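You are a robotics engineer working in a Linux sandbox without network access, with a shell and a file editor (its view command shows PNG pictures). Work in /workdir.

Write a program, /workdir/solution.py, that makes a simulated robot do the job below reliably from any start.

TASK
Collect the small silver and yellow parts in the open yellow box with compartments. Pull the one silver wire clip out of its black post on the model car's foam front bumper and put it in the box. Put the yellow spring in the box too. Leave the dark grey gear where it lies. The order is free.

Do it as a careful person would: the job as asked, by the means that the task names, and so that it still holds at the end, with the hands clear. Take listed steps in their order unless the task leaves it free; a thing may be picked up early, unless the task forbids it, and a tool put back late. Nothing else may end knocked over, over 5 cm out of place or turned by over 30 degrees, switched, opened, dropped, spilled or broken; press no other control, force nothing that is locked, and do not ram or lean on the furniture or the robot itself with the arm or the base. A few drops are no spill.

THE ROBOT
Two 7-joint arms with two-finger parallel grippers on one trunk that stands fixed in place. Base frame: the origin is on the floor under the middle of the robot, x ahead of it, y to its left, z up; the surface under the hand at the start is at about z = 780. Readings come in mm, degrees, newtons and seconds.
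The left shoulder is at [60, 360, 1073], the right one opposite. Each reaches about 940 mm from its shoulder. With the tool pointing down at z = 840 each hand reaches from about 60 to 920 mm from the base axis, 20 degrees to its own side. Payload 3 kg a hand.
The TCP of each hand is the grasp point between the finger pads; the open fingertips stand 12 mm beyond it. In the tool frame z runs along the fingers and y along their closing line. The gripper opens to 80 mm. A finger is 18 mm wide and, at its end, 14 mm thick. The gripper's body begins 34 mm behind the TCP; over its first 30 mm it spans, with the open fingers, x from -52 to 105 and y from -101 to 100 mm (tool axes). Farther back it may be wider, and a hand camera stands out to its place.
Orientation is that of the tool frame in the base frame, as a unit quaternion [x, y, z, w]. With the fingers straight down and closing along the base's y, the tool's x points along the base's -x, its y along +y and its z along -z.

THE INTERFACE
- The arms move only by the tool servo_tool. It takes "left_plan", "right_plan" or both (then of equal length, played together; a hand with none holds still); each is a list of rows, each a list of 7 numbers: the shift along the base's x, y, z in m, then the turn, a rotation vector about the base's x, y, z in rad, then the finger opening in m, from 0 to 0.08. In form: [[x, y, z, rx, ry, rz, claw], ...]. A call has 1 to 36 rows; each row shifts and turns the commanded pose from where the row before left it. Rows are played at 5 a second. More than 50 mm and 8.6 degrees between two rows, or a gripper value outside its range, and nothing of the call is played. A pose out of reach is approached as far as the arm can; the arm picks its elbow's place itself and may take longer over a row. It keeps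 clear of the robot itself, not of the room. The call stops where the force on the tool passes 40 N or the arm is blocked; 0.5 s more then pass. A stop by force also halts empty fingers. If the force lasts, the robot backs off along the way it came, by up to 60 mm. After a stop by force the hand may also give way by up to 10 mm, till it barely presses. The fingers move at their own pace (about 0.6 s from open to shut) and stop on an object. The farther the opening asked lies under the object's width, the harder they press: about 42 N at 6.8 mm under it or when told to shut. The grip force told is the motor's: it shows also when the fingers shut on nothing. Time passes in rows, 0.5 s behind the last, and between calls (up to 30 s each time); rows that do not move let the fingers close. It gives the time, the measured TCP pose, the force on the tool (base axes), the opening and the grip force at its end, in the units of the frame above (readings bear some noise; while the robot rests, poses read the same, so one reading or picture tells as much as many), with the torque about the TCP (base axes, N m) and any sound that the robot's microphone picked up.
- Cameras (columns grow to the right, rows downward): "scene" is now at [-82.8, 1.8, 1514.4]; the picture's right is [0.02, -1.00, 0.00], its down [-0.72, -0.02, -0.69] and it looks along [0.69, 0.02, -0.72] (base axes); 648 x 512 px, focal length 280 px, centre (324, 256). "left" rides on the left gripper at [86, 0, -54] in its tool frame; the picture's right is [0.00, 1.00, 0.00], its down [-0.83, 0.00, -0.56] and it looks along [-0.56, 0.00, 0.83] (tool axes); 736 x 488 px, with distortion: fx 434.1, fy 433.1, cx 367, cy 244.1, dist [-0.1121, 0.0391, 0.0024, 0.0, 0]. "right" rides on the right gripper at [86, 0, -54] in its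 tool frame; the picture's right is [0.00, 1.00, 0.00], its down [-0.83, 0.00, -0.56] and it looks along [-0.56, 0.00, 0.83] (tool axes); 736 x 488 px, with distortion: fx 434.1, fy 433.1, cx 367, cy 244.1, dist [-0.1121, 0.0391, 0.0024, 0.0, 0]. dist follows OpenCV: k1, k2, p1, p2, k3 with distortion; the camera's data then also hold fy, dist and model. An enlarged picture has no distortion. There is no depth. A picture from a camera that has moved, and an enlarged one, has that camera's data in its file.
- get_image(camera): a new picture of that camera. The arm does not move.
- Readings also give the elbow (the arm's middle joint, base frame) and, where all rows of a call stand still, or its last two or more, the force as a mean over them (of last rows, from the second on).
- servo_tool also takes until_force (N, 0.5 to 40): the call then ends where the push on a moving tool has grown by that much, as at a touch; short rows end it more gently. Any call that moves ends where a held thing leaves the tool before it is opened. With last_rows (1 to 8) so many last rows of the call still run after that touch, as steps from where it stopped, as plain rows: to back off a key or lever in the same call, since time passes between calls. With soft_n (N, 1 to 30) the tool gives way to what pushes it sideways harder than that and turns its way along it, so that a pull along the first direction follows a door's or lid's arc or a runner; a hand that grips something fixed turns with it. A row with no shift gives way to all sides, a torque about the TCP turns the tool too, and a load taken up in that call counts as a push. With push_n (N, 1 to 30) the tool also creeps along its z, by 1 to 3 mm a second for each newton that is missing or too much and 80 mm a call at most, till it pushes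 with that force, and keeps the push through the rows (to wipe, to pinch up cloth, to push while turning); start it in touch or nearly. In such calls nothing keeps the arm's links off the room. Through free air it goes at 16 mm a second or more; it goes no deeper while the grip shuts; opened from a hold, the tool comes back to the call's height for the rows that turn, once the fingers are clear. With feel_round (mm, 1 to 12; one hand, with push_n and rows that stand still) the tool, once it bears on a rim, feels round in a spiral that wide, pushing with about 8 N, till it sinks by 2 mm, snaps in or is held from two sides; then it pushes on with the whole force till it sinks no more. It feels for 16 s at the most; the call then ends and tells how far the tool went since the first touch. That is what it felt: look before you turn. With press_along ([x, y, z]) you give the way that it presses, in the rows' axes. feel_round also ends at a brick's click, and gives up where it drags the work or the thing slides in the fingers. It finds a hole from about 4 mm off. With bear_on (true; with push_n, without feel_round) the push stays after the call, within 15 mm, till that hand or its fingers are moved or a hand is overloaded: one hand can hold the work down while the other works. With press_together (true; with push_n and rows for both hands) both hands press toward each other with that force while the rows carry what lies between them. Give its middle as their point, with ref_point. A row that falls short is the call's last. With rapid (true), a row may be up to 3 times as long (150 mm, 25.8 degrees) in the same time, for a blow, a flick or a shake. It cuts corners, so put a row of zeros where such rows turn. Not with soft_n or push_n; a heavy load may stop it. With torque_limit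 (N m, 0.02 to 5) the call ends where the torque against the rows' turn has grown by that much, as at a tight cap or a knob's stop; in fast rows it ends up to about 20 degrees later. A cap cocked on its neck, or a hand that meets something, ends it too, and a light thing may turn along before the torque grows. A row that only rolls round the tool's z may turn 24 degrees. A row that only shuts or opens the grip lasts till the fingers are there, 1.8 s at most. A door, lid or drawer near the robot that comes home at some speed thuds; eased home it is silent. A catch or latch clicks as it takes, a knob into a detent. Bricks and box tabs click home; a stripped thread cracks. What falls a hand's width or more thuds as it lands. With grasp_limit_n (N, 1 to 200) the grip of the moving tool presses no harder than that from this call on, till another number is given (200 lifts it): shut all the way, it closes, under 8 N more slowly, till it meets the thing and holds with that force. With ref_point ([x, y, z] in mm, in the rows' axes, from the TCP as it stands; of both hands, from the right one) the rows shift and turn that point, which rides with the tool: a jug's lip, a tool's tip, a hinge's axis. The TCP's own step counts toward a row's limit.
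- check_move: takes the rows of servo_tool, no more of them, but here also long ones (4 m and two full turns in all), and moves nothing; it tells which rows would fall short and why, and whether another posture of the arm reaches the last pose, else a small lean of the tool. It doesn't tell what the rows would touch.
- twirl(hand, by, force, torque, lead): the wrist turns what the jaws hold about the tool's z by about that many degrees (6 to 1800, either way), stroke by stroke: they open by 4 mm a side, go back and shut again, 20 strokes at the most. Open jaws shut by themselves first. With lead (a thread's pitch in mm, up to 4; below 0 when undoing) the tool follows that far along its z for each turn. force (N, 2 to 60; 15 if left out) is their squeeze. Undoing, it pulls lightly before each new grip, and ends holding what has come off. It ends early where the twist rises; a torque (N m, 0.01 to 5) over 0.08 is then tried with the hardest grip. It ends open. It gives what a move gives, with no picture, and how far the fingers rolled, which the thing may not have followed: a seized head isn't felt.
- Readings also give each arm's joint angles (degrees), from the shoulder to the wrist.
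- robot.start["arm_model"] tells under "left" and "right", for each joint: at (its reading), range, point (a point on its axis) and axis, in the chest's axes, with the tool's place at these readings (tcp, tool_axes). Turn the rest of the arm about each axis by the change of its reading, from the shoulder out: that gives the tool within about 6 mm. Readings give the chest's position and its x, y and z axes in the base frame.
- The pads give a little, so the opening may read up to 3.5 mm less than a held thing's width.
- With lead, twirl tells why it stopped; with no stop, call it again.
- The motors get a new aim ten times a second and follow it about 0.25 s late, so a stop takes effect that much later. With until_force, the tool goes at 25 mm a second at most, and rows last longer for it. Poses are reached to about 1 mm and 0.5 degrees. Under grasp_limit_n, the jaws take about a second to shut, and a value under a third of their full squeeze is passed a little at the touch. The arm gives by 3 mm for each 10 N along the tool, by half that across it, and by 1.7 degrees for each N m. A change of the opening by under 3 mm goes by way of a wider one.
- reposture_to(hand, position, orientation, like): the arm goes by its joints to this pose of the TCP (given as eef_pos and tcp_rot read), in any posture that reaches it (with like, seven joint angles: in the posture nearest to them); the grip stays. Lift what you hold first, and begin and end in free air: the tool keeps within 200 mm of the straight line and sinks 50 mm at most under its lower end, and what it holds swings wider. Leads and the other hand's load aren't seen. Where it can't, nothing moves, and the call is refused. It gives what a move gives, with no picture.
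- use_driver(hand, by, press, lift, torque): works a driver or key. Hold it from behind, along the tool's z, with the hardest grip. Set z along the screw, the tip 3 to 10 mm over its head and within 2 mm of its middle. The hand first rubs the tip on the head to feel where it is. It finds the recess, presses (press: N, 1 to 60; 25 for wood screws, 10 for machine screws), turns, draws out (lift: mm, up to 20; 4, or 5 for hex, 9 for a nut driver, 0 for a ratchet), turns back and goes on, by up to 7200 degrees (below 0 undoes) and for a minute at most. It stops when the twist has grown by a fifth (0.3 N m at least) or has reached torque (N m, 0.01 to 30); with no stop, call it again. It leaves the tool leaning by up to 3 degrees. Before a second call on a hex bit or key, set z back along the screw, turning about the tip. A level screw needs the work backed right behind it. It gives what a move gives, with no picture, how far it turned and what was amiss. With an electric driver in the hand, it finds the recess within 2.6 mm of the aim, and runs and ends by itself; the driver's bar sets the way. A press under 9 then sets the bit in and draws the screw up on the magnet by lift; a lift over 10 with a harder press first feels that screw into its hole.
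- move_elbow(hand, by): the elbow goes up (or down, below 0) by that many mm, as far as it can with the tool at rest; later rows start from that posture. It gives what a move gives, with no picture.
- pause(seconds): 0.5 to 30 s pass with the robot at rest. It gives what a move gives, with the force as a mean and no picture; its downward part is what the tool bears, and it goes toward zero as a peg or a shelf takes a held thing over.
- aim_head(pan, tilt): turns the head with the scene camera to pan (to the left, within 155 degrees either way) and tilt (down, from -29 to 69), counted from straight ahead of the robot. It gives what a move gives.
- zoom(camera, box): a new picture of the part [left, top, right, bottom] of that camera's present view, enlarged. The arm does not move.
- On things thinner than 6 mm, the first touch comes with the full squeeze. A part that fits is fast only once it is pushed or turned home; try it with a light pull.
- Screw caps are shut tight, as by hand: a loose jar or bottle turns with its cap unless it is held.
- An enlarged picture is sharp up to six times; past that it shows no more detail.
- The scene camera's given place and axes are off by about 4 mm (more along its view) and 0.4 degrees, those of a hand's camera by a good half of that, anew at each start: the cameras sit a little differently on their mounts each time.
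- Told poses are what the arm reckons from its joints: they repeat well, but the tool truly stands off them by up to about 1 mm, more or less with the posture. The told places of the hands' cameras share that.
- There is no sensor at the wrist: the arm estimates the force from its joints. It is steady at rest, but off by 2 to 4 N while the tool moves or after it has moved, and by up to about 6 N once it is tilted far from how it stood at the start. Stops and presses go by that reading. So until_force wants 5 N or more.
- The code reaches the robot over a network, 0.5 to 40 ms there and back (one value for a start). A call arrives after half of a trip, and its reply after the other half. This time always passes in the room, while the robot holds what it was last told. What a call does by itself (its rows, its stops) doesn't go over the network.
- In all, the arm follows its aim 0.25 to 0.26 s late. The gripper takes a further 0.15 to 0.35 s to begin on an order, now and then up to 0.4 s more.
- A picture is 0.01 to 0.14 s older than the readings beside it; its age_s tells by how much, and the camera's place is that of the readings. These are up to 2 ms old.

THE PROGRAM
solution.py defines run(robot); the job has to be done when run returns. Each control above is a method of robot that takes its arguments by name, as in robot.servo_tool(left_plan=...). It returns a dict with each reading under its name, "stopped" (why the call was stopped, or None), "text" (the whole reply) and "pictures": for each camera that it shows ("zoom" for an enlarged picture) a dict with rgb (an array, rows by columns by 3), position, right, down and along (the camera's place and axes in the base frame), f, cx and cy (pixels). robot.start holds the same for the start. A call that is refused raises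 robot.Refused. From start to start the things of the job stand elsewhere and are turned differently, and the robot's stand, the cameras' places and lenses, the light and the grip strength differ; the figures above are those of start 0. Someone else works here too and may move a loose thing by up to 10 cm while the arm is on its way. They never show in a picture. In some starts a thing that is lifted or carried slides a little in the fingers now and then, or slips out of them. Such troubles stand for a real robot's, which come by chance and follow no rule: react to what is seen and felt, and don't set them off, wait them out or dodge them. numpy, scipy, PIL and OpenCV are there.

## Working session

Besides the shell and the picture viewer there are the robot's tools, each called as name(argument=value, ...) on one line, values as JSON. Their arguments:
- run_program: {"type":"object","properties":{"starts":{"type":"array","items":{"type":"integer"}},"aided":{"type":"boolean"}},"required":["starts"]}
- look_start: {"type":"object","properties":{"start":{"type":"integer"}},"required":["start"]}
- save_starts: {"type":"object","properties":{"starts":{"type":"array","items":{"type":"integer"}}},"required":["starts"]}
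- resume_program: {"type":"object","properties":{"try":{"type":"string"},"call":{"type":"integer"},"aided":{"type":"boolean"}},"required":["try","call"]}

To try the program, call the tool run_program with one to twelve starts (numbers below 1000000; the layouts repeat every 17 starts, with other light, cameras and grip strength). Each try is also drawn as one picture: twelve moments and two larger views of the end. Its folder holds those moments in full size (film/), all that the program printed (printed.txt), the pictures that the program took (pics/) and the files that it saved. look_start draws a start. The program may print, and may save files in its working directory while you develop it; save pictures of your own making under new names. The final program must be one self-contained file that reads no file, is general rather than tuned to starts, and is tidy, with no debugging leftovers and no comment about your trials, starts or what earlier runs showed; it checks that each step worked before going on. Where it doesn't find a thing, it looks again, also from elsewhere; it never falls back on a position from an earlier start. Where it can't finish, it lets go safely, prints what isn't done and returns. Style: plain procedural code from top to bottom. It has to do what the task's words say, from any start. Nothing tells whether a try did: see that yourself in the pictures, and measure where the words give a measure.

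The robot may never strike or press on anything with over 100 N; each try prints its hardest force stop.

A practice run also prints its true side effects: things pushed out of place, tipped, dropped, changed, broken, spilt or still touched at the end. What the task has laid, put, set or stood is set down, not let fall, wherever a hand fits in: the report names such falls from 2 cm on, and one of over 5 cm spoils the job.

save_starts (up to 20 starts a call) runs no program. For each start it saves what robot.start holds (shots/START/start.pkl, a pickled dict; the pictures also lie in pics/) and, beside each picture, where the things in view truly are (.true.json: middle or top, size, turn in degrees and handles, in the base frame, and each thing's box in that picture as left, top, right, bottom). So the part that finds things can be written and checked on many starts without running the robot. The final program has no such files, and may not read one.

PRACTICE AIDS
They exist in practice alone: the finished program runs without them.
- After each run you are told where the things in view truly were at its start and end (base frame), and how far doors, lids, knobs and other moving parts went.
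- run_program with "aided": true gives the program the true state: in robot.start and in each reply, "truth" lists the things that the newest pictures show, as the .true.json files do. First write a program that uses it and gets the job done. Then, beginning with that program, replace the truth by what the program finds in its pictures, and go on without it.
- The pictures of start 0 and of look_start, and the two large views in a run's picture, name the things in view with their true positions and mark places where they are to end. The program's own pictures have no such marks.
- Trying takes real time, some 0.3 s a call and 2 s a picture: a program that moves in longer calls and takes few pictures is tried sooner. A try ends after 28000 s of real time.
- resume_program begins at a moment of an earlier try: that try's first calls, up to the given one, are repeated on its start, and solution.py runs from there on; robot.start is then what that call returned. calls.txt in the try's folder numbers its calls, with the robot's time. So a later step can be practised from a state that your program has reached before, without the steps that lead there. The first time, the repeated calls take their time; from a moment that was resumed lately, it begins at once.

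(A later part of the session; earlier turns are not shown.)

```bash
cd /workdir; ls; cat build.sh; cat shim.py; wc -l src/*.py; cat src/p1_head.py src/p2_motion.py
```

```text
build.sh
cal_dev.py
dev.py
e_drop.py
e_shape.py
e_sq.py
exp1.py
exp2.py
exp3.py
exp4.py
exp5.py
lib0.py
lk.py
lying.py
m.py
mont.py
pics
runs
shim.py
shots
slide.py
solution.py
src
src_v1
start0
t1.py
t2.py
t3.py
t4.py
t5.py
t6.py
t7.py
t8.py
tri.py
v
#!/bin/bash
cat src/p*.py > m.py
if [ "$1" = final ]; then cp m.py solution.py; else cat m.py shim.py > solution.py; fi
python3 -c "import m"


# ---- practice-only logging
import pickle as _pk, time as _time
np.set_printoptions(precision=1, suppress=True, linewidth=200)
_LOG = open('log.txt', 'w'); _N = [0]; _T = {}
def _p(*a): print(*a, file=_LOG, flush=True)
class _Spy:
    def __init__(s, r): s.r = r; s.start = r.start; s.Refused = r.Refused; s.note(r.start)
    def note(s, out):
        for t in out.get('truth', []) or []:
            if t['name'] in ('body clip', 'shock spring', 'parts tray', 'model race car', 'front left body pad', 'pinion gear'):
                v = (t['centre'], t.get('yaw'), t.get('tilt'), t.get('foot_top_z'))
                _T[t['name']] = v
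    def __getattr__(s, n):
        def f(**k):
            old = dict(_T)
            out = getattr(s.r, n)(**k); _N[0] += 1; s.note(out)
            if n == 'servo_tool':
                h = 'left' if 'left_plan' in k else 'right'
                _p(f"#{_N[0]} t{out['clock']} {h[0]} n{len(k[h+'_plan'])}", out[h+'_eef_pos'], 'F', out[h+'_wrist_force'], 'w', out[h+'_width'], out[h+'_grasp_force'], 'q7', out[h+'_joint angles'][6], out['stopped'] or '', [l for l in out['text'].split('\n') if 'sound' in l or 'heard' in l or 'short' in l] or '', {a: b for a, b in _T.items() if old.get(a) != b} or '')
            if n == 'check_move' and 'short' in out['text']: _p('  check', out['text'])
            return out
        return f
def _wrap(name, show=True):
    fn = globals()[name]
    def w(*a, **k):
        t = _time.time(); r = fn(*a, **k)
        _p(' ', name, '->', 'pic' if isinstance(r, dict) and 'rgb' in r else r, f'{_time.time()-t:.1f}s'); return r
    globals()[name] = w
for _n in ('find_car', 'fit_wheel', 'fit_loop', 'find_box', 'springs_on_bench', 'plan_spot', 'put_in_box', 'pull_clip', 'pick_spring', 'look_into_box') + tuple(globals().get('_MORE', ())):
    if _n in globals(): _wrap(_n)
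_look = look
def look(name, points):
    p = _look(name, points); _p('  look', name, _N[0])
    q = dict(p); q['rgb'] = cv2.imencode('.jpg', p['rgb'][..., ::-1], [1, 97])[1]; q['box'] = state.get('box'); q['T'] = dict(_T); q['name'] = name
    q['tool'] = None if name == 'scene' else (tool_pose(name)[0], tool_pose(name)[1].as_quat(), gap(name))
    _pk.dump(q, open(f'look{_N[0]:03d}.pkl', 'wb')); return p
_run = run
def run(robot):
    _run(_Spy(robot)); _p('END', _T)
   47 src/p1_head.py
  120 src/p2_motion.py
  123 src/p3_camera.py
  279 src/p4_find.py
  467 src/p5_task.py
 1036 total
"""Put the body clip of the model car and the yellow spring into the parts box.

Lengths are in mm and angles in degrees, in the base frame unless a comment says otherwise.
"""
import cv2
import numpy as np
from scipy import ndimage, optimize
from scipy.spatial.transform import Rotation

BENCH = 780.0
UP = np.array([0.0, 0.0, 1.0])
SIDE = {"left": 1, "right": -1}
SHOULDER = {"left": np.array([60.0, 360.0, 1073.0]), "right": np.array([60.0, -360.0, 1073.0])}
FINGERTIP = 12.0                        # beyond the TCP

# The car, in its own axes: x across it away from the robot, y to its front.
WHEEL_HEIGHT = BENCH + 100.0            # hub of a car that is on its stand
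WHEELBASE = 330.0
CAR_PARTS = np.array([[[-5, -62], [50, 62]], [[-5, -392], [50, -268]], [[35, -420], [305, 150]]])
LOOP_FROM_HUB = np.array([76.5, 83.0, 32.5])
# One side of the clip's loop, from its tip to its neck, counted from the loop's middle.
HALF_LOOP = np.array([[-5.6, 0.0, -1.8], [-4.2, 1.9, -1.35], [-2.2, 3.45, -0.7], [0.0, 4.3, 0.0],
                      [2.2, 3.95, 0.7], [4.0, 2.9, 1.3], [6.0, 1.5, 1.9]])
# The whole clip, from the end of its wavy leg round the loop to the end of its straight leg.
CLIP_WIRE = np.array([[13.6, -3.8, -0.7], [9.8, -2.3, -0.1], [4.0, -4.0, 0.7], [-2.5, -1.2, 1.6], [-9.0, -4.1, 0.0],
                      [-12.3, -2.6, -0.9], [-14.4, -0.2, -1.4], [-12.3, 2.3, -0.9], [-8.7, 4.2, 0.0],
                      [-2.2, 1.6, 1.6], [-1.2, 0.7, 1.4], [15.5, 0.2, -1.4]])
CLIP_RESTS = ((0, 0), (180, 10), (50, 0), (-50, 0))     # the rolls and tilts in which it can lie

# The box, in its own axes: x along its length.
BOX_HALF = np.array([80.0, 63.7])
BOX_FLOOR, BOX_RIM = BENCH + 3.5, BENCH + 31.0
DIVIDERS = np.array([[[-80, -1], [80, -1]], [[-47, -64], [-47, -1]], [[0, -64], [0, -1]],
                     [[-27.5, -1], [-27.5, 64]], [[25, -1], [25, 64]]])

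SPRING_RADIUS, SPRING_LENGTH = 11.0, 45.0

CLIP_PITCH = 12.0                       # the fingertips lean in under the pad on the post
CLIP_GRIP = np.array([-5.0, 0.0, 6.5])  # the loop's middle, in tool axes
CARRY_HEIGHT = BENCH + 95.0

# For each part: its length and width, where along it the pads go, how far over the ground the fingertips
# take it when it lies, the squeeze in N, and the openings that show that it is held.
CLIP = {"name": "clip", "size": (31, 9), "grip_at": -3, "tips": 0, "squeeze": 10, "held": (0.5, 13)}
SPRING = {"name": "spring", "size": (45, 22), "grip_at": 0, "tips": 6, "squeeze": 15, "held": (15, 27)}

state = {}


# ---------------------------------------------------------------- moving

def turned(yaw):
    return Rotation.from_euler("z", yaw, degrees=True)


def tool(yaw, pitch=0.0):
    """Fingers down, their tips leaning ahead by pitch, and the whole turned by yaw."""
    return turned(yaw) * Rotation.from_euler("y", 180.0 - pitch, degrees=True)


def tool_pose(hand):
    now = state["now"]
    return np.array(now[hand + "_eef_pos"], float), Rotation.from_quat(now[hand + "_tcp_rot"])


def tool_angles(hand):
    """The present yaw, counted on from the last one asked for, and the pitch."""
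    rotation = tool_pose(hand)[1]
    across = rotation.apply([0, 1, 0])
    yaw = np.degrees(np.arctan2(-across[0], across[1]))
    yaw += 360 * np.round((state["yaw"][hand] - yaw) / 360)
    fingers = (turned(-yaw) * rotation).apply([0, 0, 1])
    return yaw, np.degrees(np.arctan2(fingers[0], -fingers[2]))


def bearing(hand, point):
    """The direction from the shoulder to a point: the yaw at which the wrist is least twisted."""
    way = np.asarray(point[:2]) - SHOULDER[hand][:2]
    return np.degrees(np.arctan2(way[1], way[0]))


def plan_rows(hand, goals, step, eased):
    """Rows that lead the tool through goals, each a (position, yaw, pitch)."""
    position, rotation = tool_pose(hand)
    before = np.r_[position, tool_angles(hand)]
    rows = []
    for goal in goals:
        after = np.r_[goal[0], goal[1], goal[2]]
        change = after - before
        count = max(np.linalg.norm(change[:3]) / step, np.linalg.norm(change[3:]) / 7.5)
        shares = np.linspace(0, 1, int(count * (1.5 if eased else 1)) + 2)[1:]
        for share in shares * shares * (3 - 2 * shares) if eased else shares:
            at = before + share * change
            aim = tool(at[3], at[4])
            turn = (aim * rotation.inv()).as_rotvec()
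            rows.append([*((at[:3] - position) / 1000), *turn, state["opening"][hand] / 1000])
            position, rotation = at[:3], aim
        before = after
    return [[float(value) for value in row] for row in rows]


def in_reach(hand, *goals):
    rows = plan_rows(hand, goals, 80.0, False)[:36]
    try:
        return "fall short" not in state["robot"].check_move(**{hand + "_plan": rows})["text"]
    except state["robot"].Refused:
        return False


def move(hand, position, yaw, pitch=0.0, step=45.0, **options):
    """Go straight to a pose, by at most step a row. Tells whether the tool got there."""
    rows = plan_rows(hand, [(position, yaw, pitch)], step, "until_force" not in options)
    for first in range(0, len(rows), 36):
        state["now"] = state["robot"].servo_tool(**{hand + "_plan": rows[first:first + 36]}, **options)
        state["yaw"][hand] += np.degrees(sum(row[5] for row in rows[first:first + 36]))
        if state["now"]["stopped"]:
            break
    state["yaw"][hand] = tool_angles(hand)[0]
    return not state["now"]["stopped"] and np.linalg.norm(tool_pose(hand)[0] - position) < 4


def shift(hand, by, step=45.0, **options):
    return move(hand, tool_pose(hand)[0] + by, *tool_angles(hand), step, **options)


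def set_fingers(hand, opening, **options):
    state["opening"][hand] = opening
    rows = [[0, 0, 0, 0, 0, 0, opening / 1000]] * 5
    state["now"] = state["robot"].servo_tool(**{hand + "_plan": rows}, **options)


def rise(hand, height, step=45.0):
    below = height - tool_pose(hand)[0][2]
    return below < 3 or shift(hand, below * UP, step)


def gap(hand):
    return state["now"][hand + "_width"]


def push(hand):
    return np.array(state["now"][hand + "_wrist_force"], float)


def holds(hand, part):
    return state["opening"][hand] == 0 and part["held"][0] < gap(hand) < part["held"][1]


def park(hand):
    """Lift the hand clear of the work and take it out to its own side."""
    if hand is not None and rise(hand, BENCH + 220):
        move(hand, np.array([380.0, 560.0 * SIDE[hand], BENCH + 300]), 0.0)
    state["working"] = None


def take_hand(*places):
    """The hand to work at these places with: the one at work if it reaches them easily, else the nearer."""
    far = {hand: max(np.linalg.norm(SHOULDER[hand][:2] - place[:2]) for place in places) for hand in SIDE}
    hand = state["working"] if far.get(state["working"], np.inf) < 730 else min(far, key=far.get)
    return work_with(hand)


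def work_with(hand):
    if state["working"] != hand:
        park(state["working"])
    state["working"] = hand
    return hand
```

```bash
cd /workdir; cat src/p3_camera.py src/p4_find.py
```

```text
# ---------------------------------------------------------------- cameras

def project(camera, points):
    offset = np.asarray(points, float) - camera["position"]
    depth = np.maximum(offset @ camera["along"], 1.0)
    x, y = offset @ camera["right"] / depth, offset @ camera["down"] / depth
    if "dist" in camera:
        k1, k2, p1, p2, k3 = camera["dist"]
        r = x * x + y * y
        gain = 1 + r * (k1 + r * (k2 + r * k3))
        x, y = (x * gain + 2 * p1 * x * y + p2 * (r + 2 * x * x),
                y * gain + 2 * p2 * x * y + p1 * (r + 2 * y * y))
    return np.stack([camera["cx"] + camera["f"] * x, camera["cy"] + camera.get("fy", camera["f"]) * y], -1)


def on_level(picture, pixels, height):
    """Where the rays of an enlarged picture's pixels meet a level plane."""
    pixels = np.asarray(pixels, float)
    rays = (picture["along"] + (pixels[..., :1] - picture["cx"]) / picture["f"] * picture["right"]
            + (pixels[..., 1:] - picture["cy"]) / picture["f"] * picture["down"])
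    return picture["position"] + rays * (height - picture["position"][2]) / np.minimum(rays[..., 2:], -0.01)


def pixels_per_mm(picture, point):
    return picture["f"] / max((np.asarray(point) - picture["position"]) @ picture["along"], 1.0)


def sample(image, pixels, outside=0.0):
    return ndimage.map_coordinates(image, [pixels[..., 1], pixels[..., 0]], order=1, cval=outside)


def scale_at_middle(picture, height):
    return pixels_per_mm(picture, on_level(picture, np.array(picture["rgb"].shape[1::-1]) / 2, height))


def log_brightness(picture, blur):
    return np.log(cv2.GaussianBlur(picture["rgb"].astype(np.float32).mean(2), (0, 0), blur) + 10)


def from_above(picture, middle, reach, fine):
    """A level square round a point, at fine cells a mm: where each cell lies, and its colour."""
    axis = np.arange(-reach, reach + 0.01, 1 / fine)
    places = middle + np.stack(np.meshgrid(axis, axis, [0], indexing="ij"), -1)[:, :, 0]
    blur = max(0.6 * pixels_per_mm(picture, middle) / fine, 0.3)
    rgb = cv2.GaussianBlur(picture["rgb"].astype(np.float32), (0, 0), blur)
    pixels = project(picture, places).astype(np.float32)
    return places, cv2.remap(rgb, pixels, None, cv2.INTER_LINEAR, borderMode=cv2.BORDER_REPLICATE)


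def grid_search(score, start, stages):
    """Maximise a score of many candidates at once, over ever finer grids of (reach, step)."""
    best = np.asarray(start, float)
    for reach, step in stages:
        axes = [np.arange(-r, r + step / 2, step) for r in np.broadcast_to(reach, best.shape)]
        candidates = best + np.stack(np.meshgrid(*axes, indexing="ij"), -1).reshape(-1, len(best))
        scores = np.concatenate([score(part) for part in np.array_split(candidates, len(candidates) // 8000 + 1)])
        best = candidates[scores.argmax()]
    return best, scores.max()


def moved_camera(camera, rotation, offset):
    axes = {name: rotation.apply(camera[name]) for name in ("right", "down", "along")}
    return {**camera, **axes, "position": rotation.apply(camera["position"]) + offset}


def calibrate(hand, picture):
    """Find how a hand's camera truly sits, from the edges between the black pads and the white fingers."""
    position, rotation = tool_pose(hand)
    mount = moved_camera(picture, rotation.inv(), -rotation.inv().apply(position))
    half = state["now"][hand + "_width"] / 2
    edges = []                          # a point on an edge and a step to its white side, in tool axes
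    for side in (-1, 1):
        edges += [((8.8, side * (half + 9.55), z), (0, side * 0.3, 0)) for z in np.linspace(-5.1, 8, 14)]
        edges += [((8.8, side * (half + y), -5.7), (0, 0, -0.3)) for y in np.linspace(8.65, 9.25, 4)]
        edges += [((x, side * (half + 8.35), -5.7), (0, side * 0.3, 0)) for x in np.linspace(7.8, -6, 14)]
    points, steps = np.array(edges).transpose(1, 0, 2)
    light = log_brightness(picture, 0.7)

    def contrast(errors):
        at = points - errors[:, None]
        return (sample(light, project(mount, at + steps), 4) - sample(light, project(mount, at - steps), 4)).mean(1)

    error, score = grid_search(contrast, np.zeros(3), [((8, 6, 9), 0.5), (1.0, 0.1)])
    state["mount"][hand] = mount
    state["mount_error"][hand] = error if score > 0.3 else np.zeros(3)
    return score > 0.3


def corners(centre, half):
    signs = np.array([[x, y, z] for x in (-1, 1) for y in (-1, 1) for z in (-1, 1)])
    return np.asarray(centre) + signs * np.asarray(half)


def look(name, points):
    """An enlarged picture that takes in the points, as far as the camera sees them."""
    if name == "scene":
        camera, error = state["scene"], np.zeros(3)
    else:
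        state["now"] = state["robot"].pause(seconds=0.5)
        position, rotation = tool_pose(name)
        error = rotation.apply(state["mount_error"][name])
        camera = moved_camera(state["mount"][name], rotation, position + error)
    whole = np.array(camera["rgb"].shape[1::-1])
    pixels = np.clip(project(camera, points), 0, whole)
    size = whole * np.clip((np.ptp(pixels, axis=0) / whole).max(), 1 / 6, 1)
    corner = np.clip((pixels.min(0) + pixels.max(0) - size) / 2, 0, whole - size)
    box = [int(value) for value in (*corner, *(corner + size))]
    picture = state["robot"].zoom(camera=name, box=box)["pictures"]["zoom"]
    return {**picture, "position": picture["position"] + error}


def view_position(hand, target, yaw, pitch, distance, slant):
    """Where the TCP stands for its camera to see a target from a distance, slant degrees off plumb."""
    ray = tool(yaw, slant).apply([0, 0, 1])
    return np.asarray(target) - distance * ray - tool(yaw, pitch).apply(state["mount"][hand]["position"])


def aim_head(pan):
    state["now"] = state["robot"].aim_head(pan=pan, tilt=48)
    state["scene"] = state["robot"].get_image(camera="scene")["pictures"]["scene"]
    state["pan"] = pan


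# ---------------------------------------------------------------- finding the car and its clip

def wheel_contrast(picture, light, hubs, yaw, white, black):
    """How evenly the rings of a white wheel stand out from the rings of its black tyre."""
    angles = np.radians(np.arange(0, 360, 20))
    spokes = turned(yaw).apply(np.c_[0 * angles, np.cos(angles), np.sin(angles)])
    hubs = np.c_[hubs, np.full(len(hubs), WHEEL_HEIGHT)][:, None]
    rings = [sample(light, project(picture, hubs + radius * spokes), 4) for radius in (*white, *black)]
    contrast = np.mean(rings[:len(white)], 0) - np.max(rings[len(white):], 0)
    return contrast.mean(1) - 0.5 * contrast.std(1)


def fit_wheel(picture, guess, yaw, reach):
    """The hub of a wheel that is within reach of a guess, or None."""
    scale = pixels_per_mm(picture, [*guess[:2], WHEEL_HEIGHT])
    soft, sharp = log_brightness(picture, 2 * scale), log_brightness(picture, max(0.6 * scale, 0.5))
    hub, score = grid_search(lambda hubs: wheel_contrast(picture, soft, hubs, yaw, (24, 33, 41), (50, 54)),
                             guess[:2], [(reach, 2)])
    hub, _ = grid_search(lambda hubs: wheel_contrast(picture, sharp, hubs, yaw, (42.5,), (46.5,)), hub, [(5, 0.25)])
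    return np.r_[hub, WHEEL_HEIGHT] if score > 0.4 else None


def find_car(picture):
    """The front hub and the yaw of the car, from the two wheels on its near side, or None."""
    light = log_brightness(picture, 1.0)
    places = np.stack(np.meshgrid(np.arange(450, 1000, 4.0), np.arange(-700, 700, 4.0), indexing="ij"), -1)
    scores = np.max([[wheel_contrast(picture, light, row, yaw, (24, 33, 41), (50, 54)) for row in places]
                     for yaw in (-25, 0, 25)], 0)
    peaks = (scores == ndimage.maximum_filter(scores, 15)) & (scores > 0.3)
    wheels = list(zip(places[peaks], scores[peaks]))
    pairs = [(front_score + rear_score, *front, *rear) for front, front_score in wheels for rear, rear_score in wheels
             if front[1] - rear[1] > WHEELBASE / 2 and abs(np.linalg.norm(front - rear) - WHEELBASE) < 20]
    if not pairs:
        return None
    front, rear = np.reshape(max(pairs)[1:], (2, 2))
    yaw = np.degrees(np.arctan2(rear[0] - front[0], front[1] - rear[1]))
    front, rear = fit_wheel(picture, front, yaw, 8), fit_wheel(picture, rear, yaw, 8)
    if front is None or rear is None:
        return None
    return {"hub": front, "yaw": np.degrees(np.arctan2(rear[0] - front[0], front[1] - rear[1]))}


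def along_line(points, count):
    """Points spread evenly along a broken line."""
    length = np.r_[0, np.cumsum(np.linalg.norm(np.diff(points, axis=0), axis=1))]
    return np.stack([np.interp(np.linspace(0, length[-1], count), length, axis) for axis in points.T], -1)


def wire_contrast(picture, wire, near):
    """A function that tells how much brighter than its two sides the wire is, for many places of it."""
    scale = pixels_per_mm(picture, near)
    light = log_brightness(picture, 0.2 * scale)
    tangent = np.gradient(project(picture, near + wire), axis=0)
    across = tangent[:, ::-1] * [scale, -scale] / np.linalg.norm(tangent, axis=1, keepdims=True)

    def contrast(places):
        pixels = project(picture, places[:, None] + wire)
        left, right, *middle = [sample(light, pixels + across * by, 4) for by in (-1.15, 1.15, -0.3, 0.3)]
        middle = np.mean(middle, 0)
        return (np.tanh(2 * (middle - left)) + np.tanh(2 * (middle - right))).mean(1) / 2

    return contrast


def fit_loop(pictures, guess, yaw, reach):
    """The middle of the clip's loop, where its shape matches in all the pictures, or None."""
    wire = turned(yaw).apply(along_line(np.vstack([HALF_LOOP[:0:-1] * [1, -1, 1], HALF_LOOP]), 30))
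    views = [wire_contrast(picture, wire, guess) for picture in pictures]
    loop, score = grid_search(lambda places: np.mean([view(places) for view in views], 0),
                              guess, [(reach, 0.6), (1.2, 0.15)])
    return loop if score > 0.3 else None


def short_wires(image, fine):
    """For each of eight directions, where a thin bright line runs that is no part of a long straight one."""
    light = np.log(image + 15).mean(2)
    lines = []
    for angle in np.radians(np.arange(0, 180, 22.5)):
        across = 1.5 * fine * np.array([np.cos(angle), -np.sin(angle)])
        sides = [cv2.warpAffine(light, np.c_[np.eye(2), side * across], light.shape[::-1]) for side in (-1, 1)]
        lines.append(np.tanh(10 * np.maximum(light - np.maximum(*sides), 0)))
    strong = (np.max(lines, 0) > 0.4).astype(np.uint8)
    straight = cv2.HoughLinesP(strong, 1, np.pi / 360, int(29 * fine), minLineLength=36 * fine, maxLineGap=3)
    kept = np.ones_like(strong)
    for ends in [] if straight is None else straight.reshape(-1, 2, 2).tolist():
        cv2.line(kept, *map(tuple, ends), 0, 5)
    return np.array([cv2.dilate(line * kept, disc(1)) for line in lines])


def find_lying_clip(picture, middle, reach, allowed):
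    """The x, y and yaw of the clip, if it lies within reach of a point and where allowed(places) is true."""
    fine, border = 2.5, 50
    places, image = from_above(picture, middle, reach + border / fine, fine)
    lines = short_wires(image, fine)
    places = places[border:-border, border:-border]
    clutter = cv2.blur(lines.mean(0), (90, 90))[border:-border, border:-border] + ~allowed(places)
    lean = (middle - picture["position"])[:2] / (picture["position"][2] - middle[2])
    size, best, found = len(places), 0.5, None
    for roll, tilt in CLIP_RESTS:
        for yaw in range(0, 360, 6):
            wire = Rotation.from_euler("xyz", [roll, tilt, yaw], degrees=True).apply(along_line(CLIP_WIRE, 48))
            wire = wire[:, :2] + (wire[:, 2:] - wire[:, 2].min() + 0.6) * lean
            ways = np.round(np.arctan2(*np.gradient(wire, axis=0).T[::-1]) / (np.pi / 8)).astype(int) % 8
            cells = np.clip(np.round(wire * fine).astype(int) + border, 0, 2 * border)
            score = sum(lines[way, i:i + size, j:j + size] for way, (i, j) in zip(ways, cells)) / len(wire) - clutter
            if score.max() > best:
                best, found = score.max(), np.r_[places.reshape(-1, 3)[score.argmax(), :2], yaw]
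    return found


def clip_on_bench(picture, middle, reach):
    return find_lying_clip(picture, middle, reach, lambda places: off_box(places) > 0)


def clip_in_box(picture):
    middle = np.r_[state["box"][:2], BOX_FLOOR]
    return find_lying_clip(picture, middle, 95, lambda places: off_box(places) == 0) is not None


# ---------------------------------------------------------------- finding the box and the spring

def yellowness(picture):
    red, green, blue = cv2.GaussianBlur(picture["rgb"].astype(np.float32), (0, 0), 0.8).transpose(2, 0, 1)
    return (np.minimum(red, green) - blue) / (np.maximum(red, green) + 20)


def disc(radius):
    return cv2.getStructuringElement(cv2.MORPH_ELLIPSE, (2 * max(int(round(radius)), 1) + 1,) * 2)


def patches(mask):
    """The pixels of each connected patch of a mask, the largest first."""
    labels, _ = ndimage.label(mask, np.ones((3, 3)))
    found = ndimage.value_indices(labels, ignore_value=0).values()
    return sorted((np.c_[columns, rows] for rows, columns in found), key=len, reverse=True)


def hull_mask(picture, pixels):
    mask = np.zeros(picture["rgb"].shape[:2], np.uint8)
    hull = cv2.convexHull(np.clip(pixels, -5000, 5000).astype(np.float32))
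    return cv2.fillConvexPoly(mask, np.round(hull * 8).astype(np.int32), 1, shift=3)


def fit_outline(picture, mask, shape, guesses, hidden=None):
    """Move shape(pose) till its outline lies on the mask's. Gives the pose and the share that matches."""
    scale = pixels_per_mm(picture, shape(guesses[0]).mean(0))
    distance = ndimage.distance_transform_edt(mask == 0) - ndimage.distance_transform_edt(mask)
    distance[[0, 1, -2, -1]] = distance[:, [0, 1, -2, -1]] = np.nan
    if hidden is not None:
        distance[hidden] = np.nan
    tolerance = scale + 1.0

    def misses(pose):
        hull = cv2.convexHull(project(picture, shape(pose)).astype(np.float32))[:, 0]
        miss = sample(distance, along_line(np.vstack([hull, hull[:1]]), 120), np.nan)
        miss = miss[np.isfinite(miss)]
        if len(miss) < 45:
            return np.array([50.0])
        blurred_out = np.clip(np.median(miss), -2, 0)
        return (miss - blurred_out) / tolerance

    fits = []
    for guess in guesses:
        simplex = np.vstack([guess, guess + 4 * np.eye(len(guess))])
        fits.append(optimize.minimize(lambda pose: np.log1p((2 * misses(pose)) ** 2).mean(), guess,
                                      method="Nelder-Mead", options={"initial_simplex": simplex, "xatol": 0.05}))
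    pose = min(fits, key=lambda fit: fit.fun).x
    return pose, np.mean(np.abs(misses(pose)) < 1)


def in_base(box, points, height):
    """Points given in the box's axes, in the base frame."""
    points = np.asarray(points, float)
    cos, sin = np.cos(np.radians(box[2])), np.sin(np.radians(box[2]))
    flat = box[:2] + points @ np.array([[cos, sin], [-sin, cos]])
    return np.concatenate([flat, np.full_like(flat[..., :1], height)], -1)


def in_box_axes(box, points):
    cos, sin = np.cos(np.radians(box[2])), np.sin(np.radians(box[2]))
    return (np.asarray(points)[..., :2] - box[:2]) @ np.array([[cos, -sin], [sin, cos]])


def box_shape(box):
    angles = np.radians(np.arange(7.5, 360, 15))
    ring = np.c_[np.cos(angles), np.sin(angles)]
    rim, foot = (np.sign(ring) * (BOX_HALF - inset - 8) + 8 * ring for inset in (0, 3.5))
    return np.vstack([in_base(box, rim, BOX_RIM - 0.5), in_base(box, foot, BENCH)])


def divider_edges(picture, box):
    """How sharply the tops of the short dividers show where a box so placed has them."""
    light = log_brightness(picture, 0.3 * pixels_per_mm(picture, [*box[:2], BOX_RIM]))
    tops = np.array([along_line(ends, 20)[3:-3] for ends in DIVIDERS[1:]])
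    band = tops[..., None, :] + np.outer(np.linspace(-2.2, 2.2, 9), [1, 0])
    return np.ptp(sample(light, project(picture, in_base(box, band, BOX_RIM - 1))), axis=-1).mean()


def find_box(picture, guess=None):
    """The box's x, y and yaw, or None. With a guess, a part of the box in view is enough."""
    scale = scale_at_middle(picture, BENCH)
    mask = cv2.morphologyEx((yellowness(picture) > 0.3).astype(np.uint8), cv2.MORPH_OPEN, disc(2.5 * scale))
    for pixels in patches(mask)[:3]:
        solid = np.zeros_like(mask)
        solid[pixels[:, 1], pixels[:, 0]] = 1
        solid = ndimage.binary_fill_holes(cv2.morphologyEx(solid, cv2.MORPH_CLOSE, disc(4 * scale)))
        flat = on_level(picture, pixels[::7], (BENCH + BOX_RIM) / 2)[:, :2]
        middle, sides, angle = cv2.minAreaRect(flat.astype(np.float32))
        if not 80 < max(sides) < 280:
            continue
        guesses = [np.r_[middle, angle + turn] for turn in (0, 90)] if guess is None else [guess]
        box, match = fit_outline(picture, solid, box_shape, guesses)
        if match > (0.6 if guess is None else 0.45):
            ways = [box, box + [0, 0, 180]] if guess is None else [box]
            return max(ways, key=lambda way: divider_edges(picture, way))
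    return None


def spring_shape(pose, ground):
    """Points round the two ends of a spring that stands at (x, y) or lies at (x, y, yaw)."""
    angles = np.radians(np.arange(0, 360, 15))
    ends = np.array([[SPRING_RADIUS * np.cos(angle), SPRING_RADIUS * np.sin(angle), end * (SPRING_LENGTH / 2 - 0.5)]
                     for angle in angles for end in (-1, 1)])
    if len(pose) == 2:
        return ends + [*pose, ground + SPRING_LENGTH / 2]
    return turned(pose[2]).apply(ends[:, ::-1]) + [*pose[:2], ground + SPRING_RADIUS]


def fit_springs(picture, mask, ground, hidden=None):
    """Each patch of a mask that has a spring's size, as (how its outline matches, pose), the best first."""
    closed = cv2.morphologyEx(mask.astype(np.uint8), cv2.MORPH_CLOSE, disc(2.5 * scale_at_middle(picture, ground)))
    found = []
    for pixels in patches(closed)[:12]:
        solid = hull_mask(picture, pixels)
        middle = on_level(picture, np.argwhere(solid).mean(0)[::-1], ground + 17)
        if not 250 < solid.sum() / pixels_per_mm(picture, middle) ** 2 < 2000:
            continue
        fits = [fit_outline(picture, solid, lambda pose: spring_shape(pose, ground), guesses, hidden)
                for guesses in ([middle[:2]], [np.r_[middle[:2], yaw] for yaw in (0, 60, 120)])]
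        pose, match = max(fits, key=lambda fit: fit[1] + 0.05 * (len(fit[0]) == 2))
        found.append((match, pose))
    return sorted(found, key=lambda fit: -fit[0])


def springs_outside_box(picture):
    scale = scale_at_middle(picture, BENCH)
    box = hull_mask(picture, project(picture, box_shape(state["box"])))
    mask = yellowness(picture) > np.interp(scale, (0.6, 2.0), (0.08, 0.22))
    mask &= cv2.dilate(box, disc(3 * scale + 1)) == 0
    return fit_springs(picture, mask, BENCH, cv2.dilate(box, disc(4 * scale + 3)) > 0)


def spring_on_bench(picture, middle, reach):
    """The pose of the spring, if it stands or lies outside the box within reach of a point."""
    for match, pose in springs_outside_box(picture):
        if match > 0.72 and np.abs(pose[:2] - middle[:2]).max() < reach:
            return pose
    return None


def spring_in_box(picture):
    """Whether the box holds a patch of the spring's size that is redder than its own yellow."""
    rgb = np.log(cv2.GaussianBlur(picture["rgb"].astype(np.float32), (0, 0), 1.0) + 10)
    inside = (hull_mask(picture, project(picture, box_shape(state["box"]))) > 0) & (yellowness(picture) > 0.3)
    redness = rgb[..., 0] - rgb[..., 1]
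    mask = (inside & (redness > np.median(redness[inside]) + 0.085)).astype(np.uint8)
    mask = cv2.morphologyEx(mask, cv2.MORPH_OPEN, np.ones((2, 2)))
    return any(match > 0.4 and off_box(pose) == 0 for match, pose in fit_springs(picture, mask, BOX_FLOOR))


def dark_things(picture, middle):
    """Points of small dark things, such as the gear, on the bench round a point."""
    places, image = from_above(picture, np.r_[middle[:2], BENCH + 8], 90, 1.0)
    light = image.mean(2)
    dark = (light < 0.6 * cv2.morphologyEx(light, cv2.MORPH_CLOSE, disc(22))).astype(np.uint8)
    dark = cv2.morphologyEx(cv2.morphologyEx(dark, cv2.MORPH_CLOSE, disc(2)), cv2.MORPH_OPEN, disc(7))
    return places[::3, ::3][dark[::3, ::3] > 0][:, :2]
```

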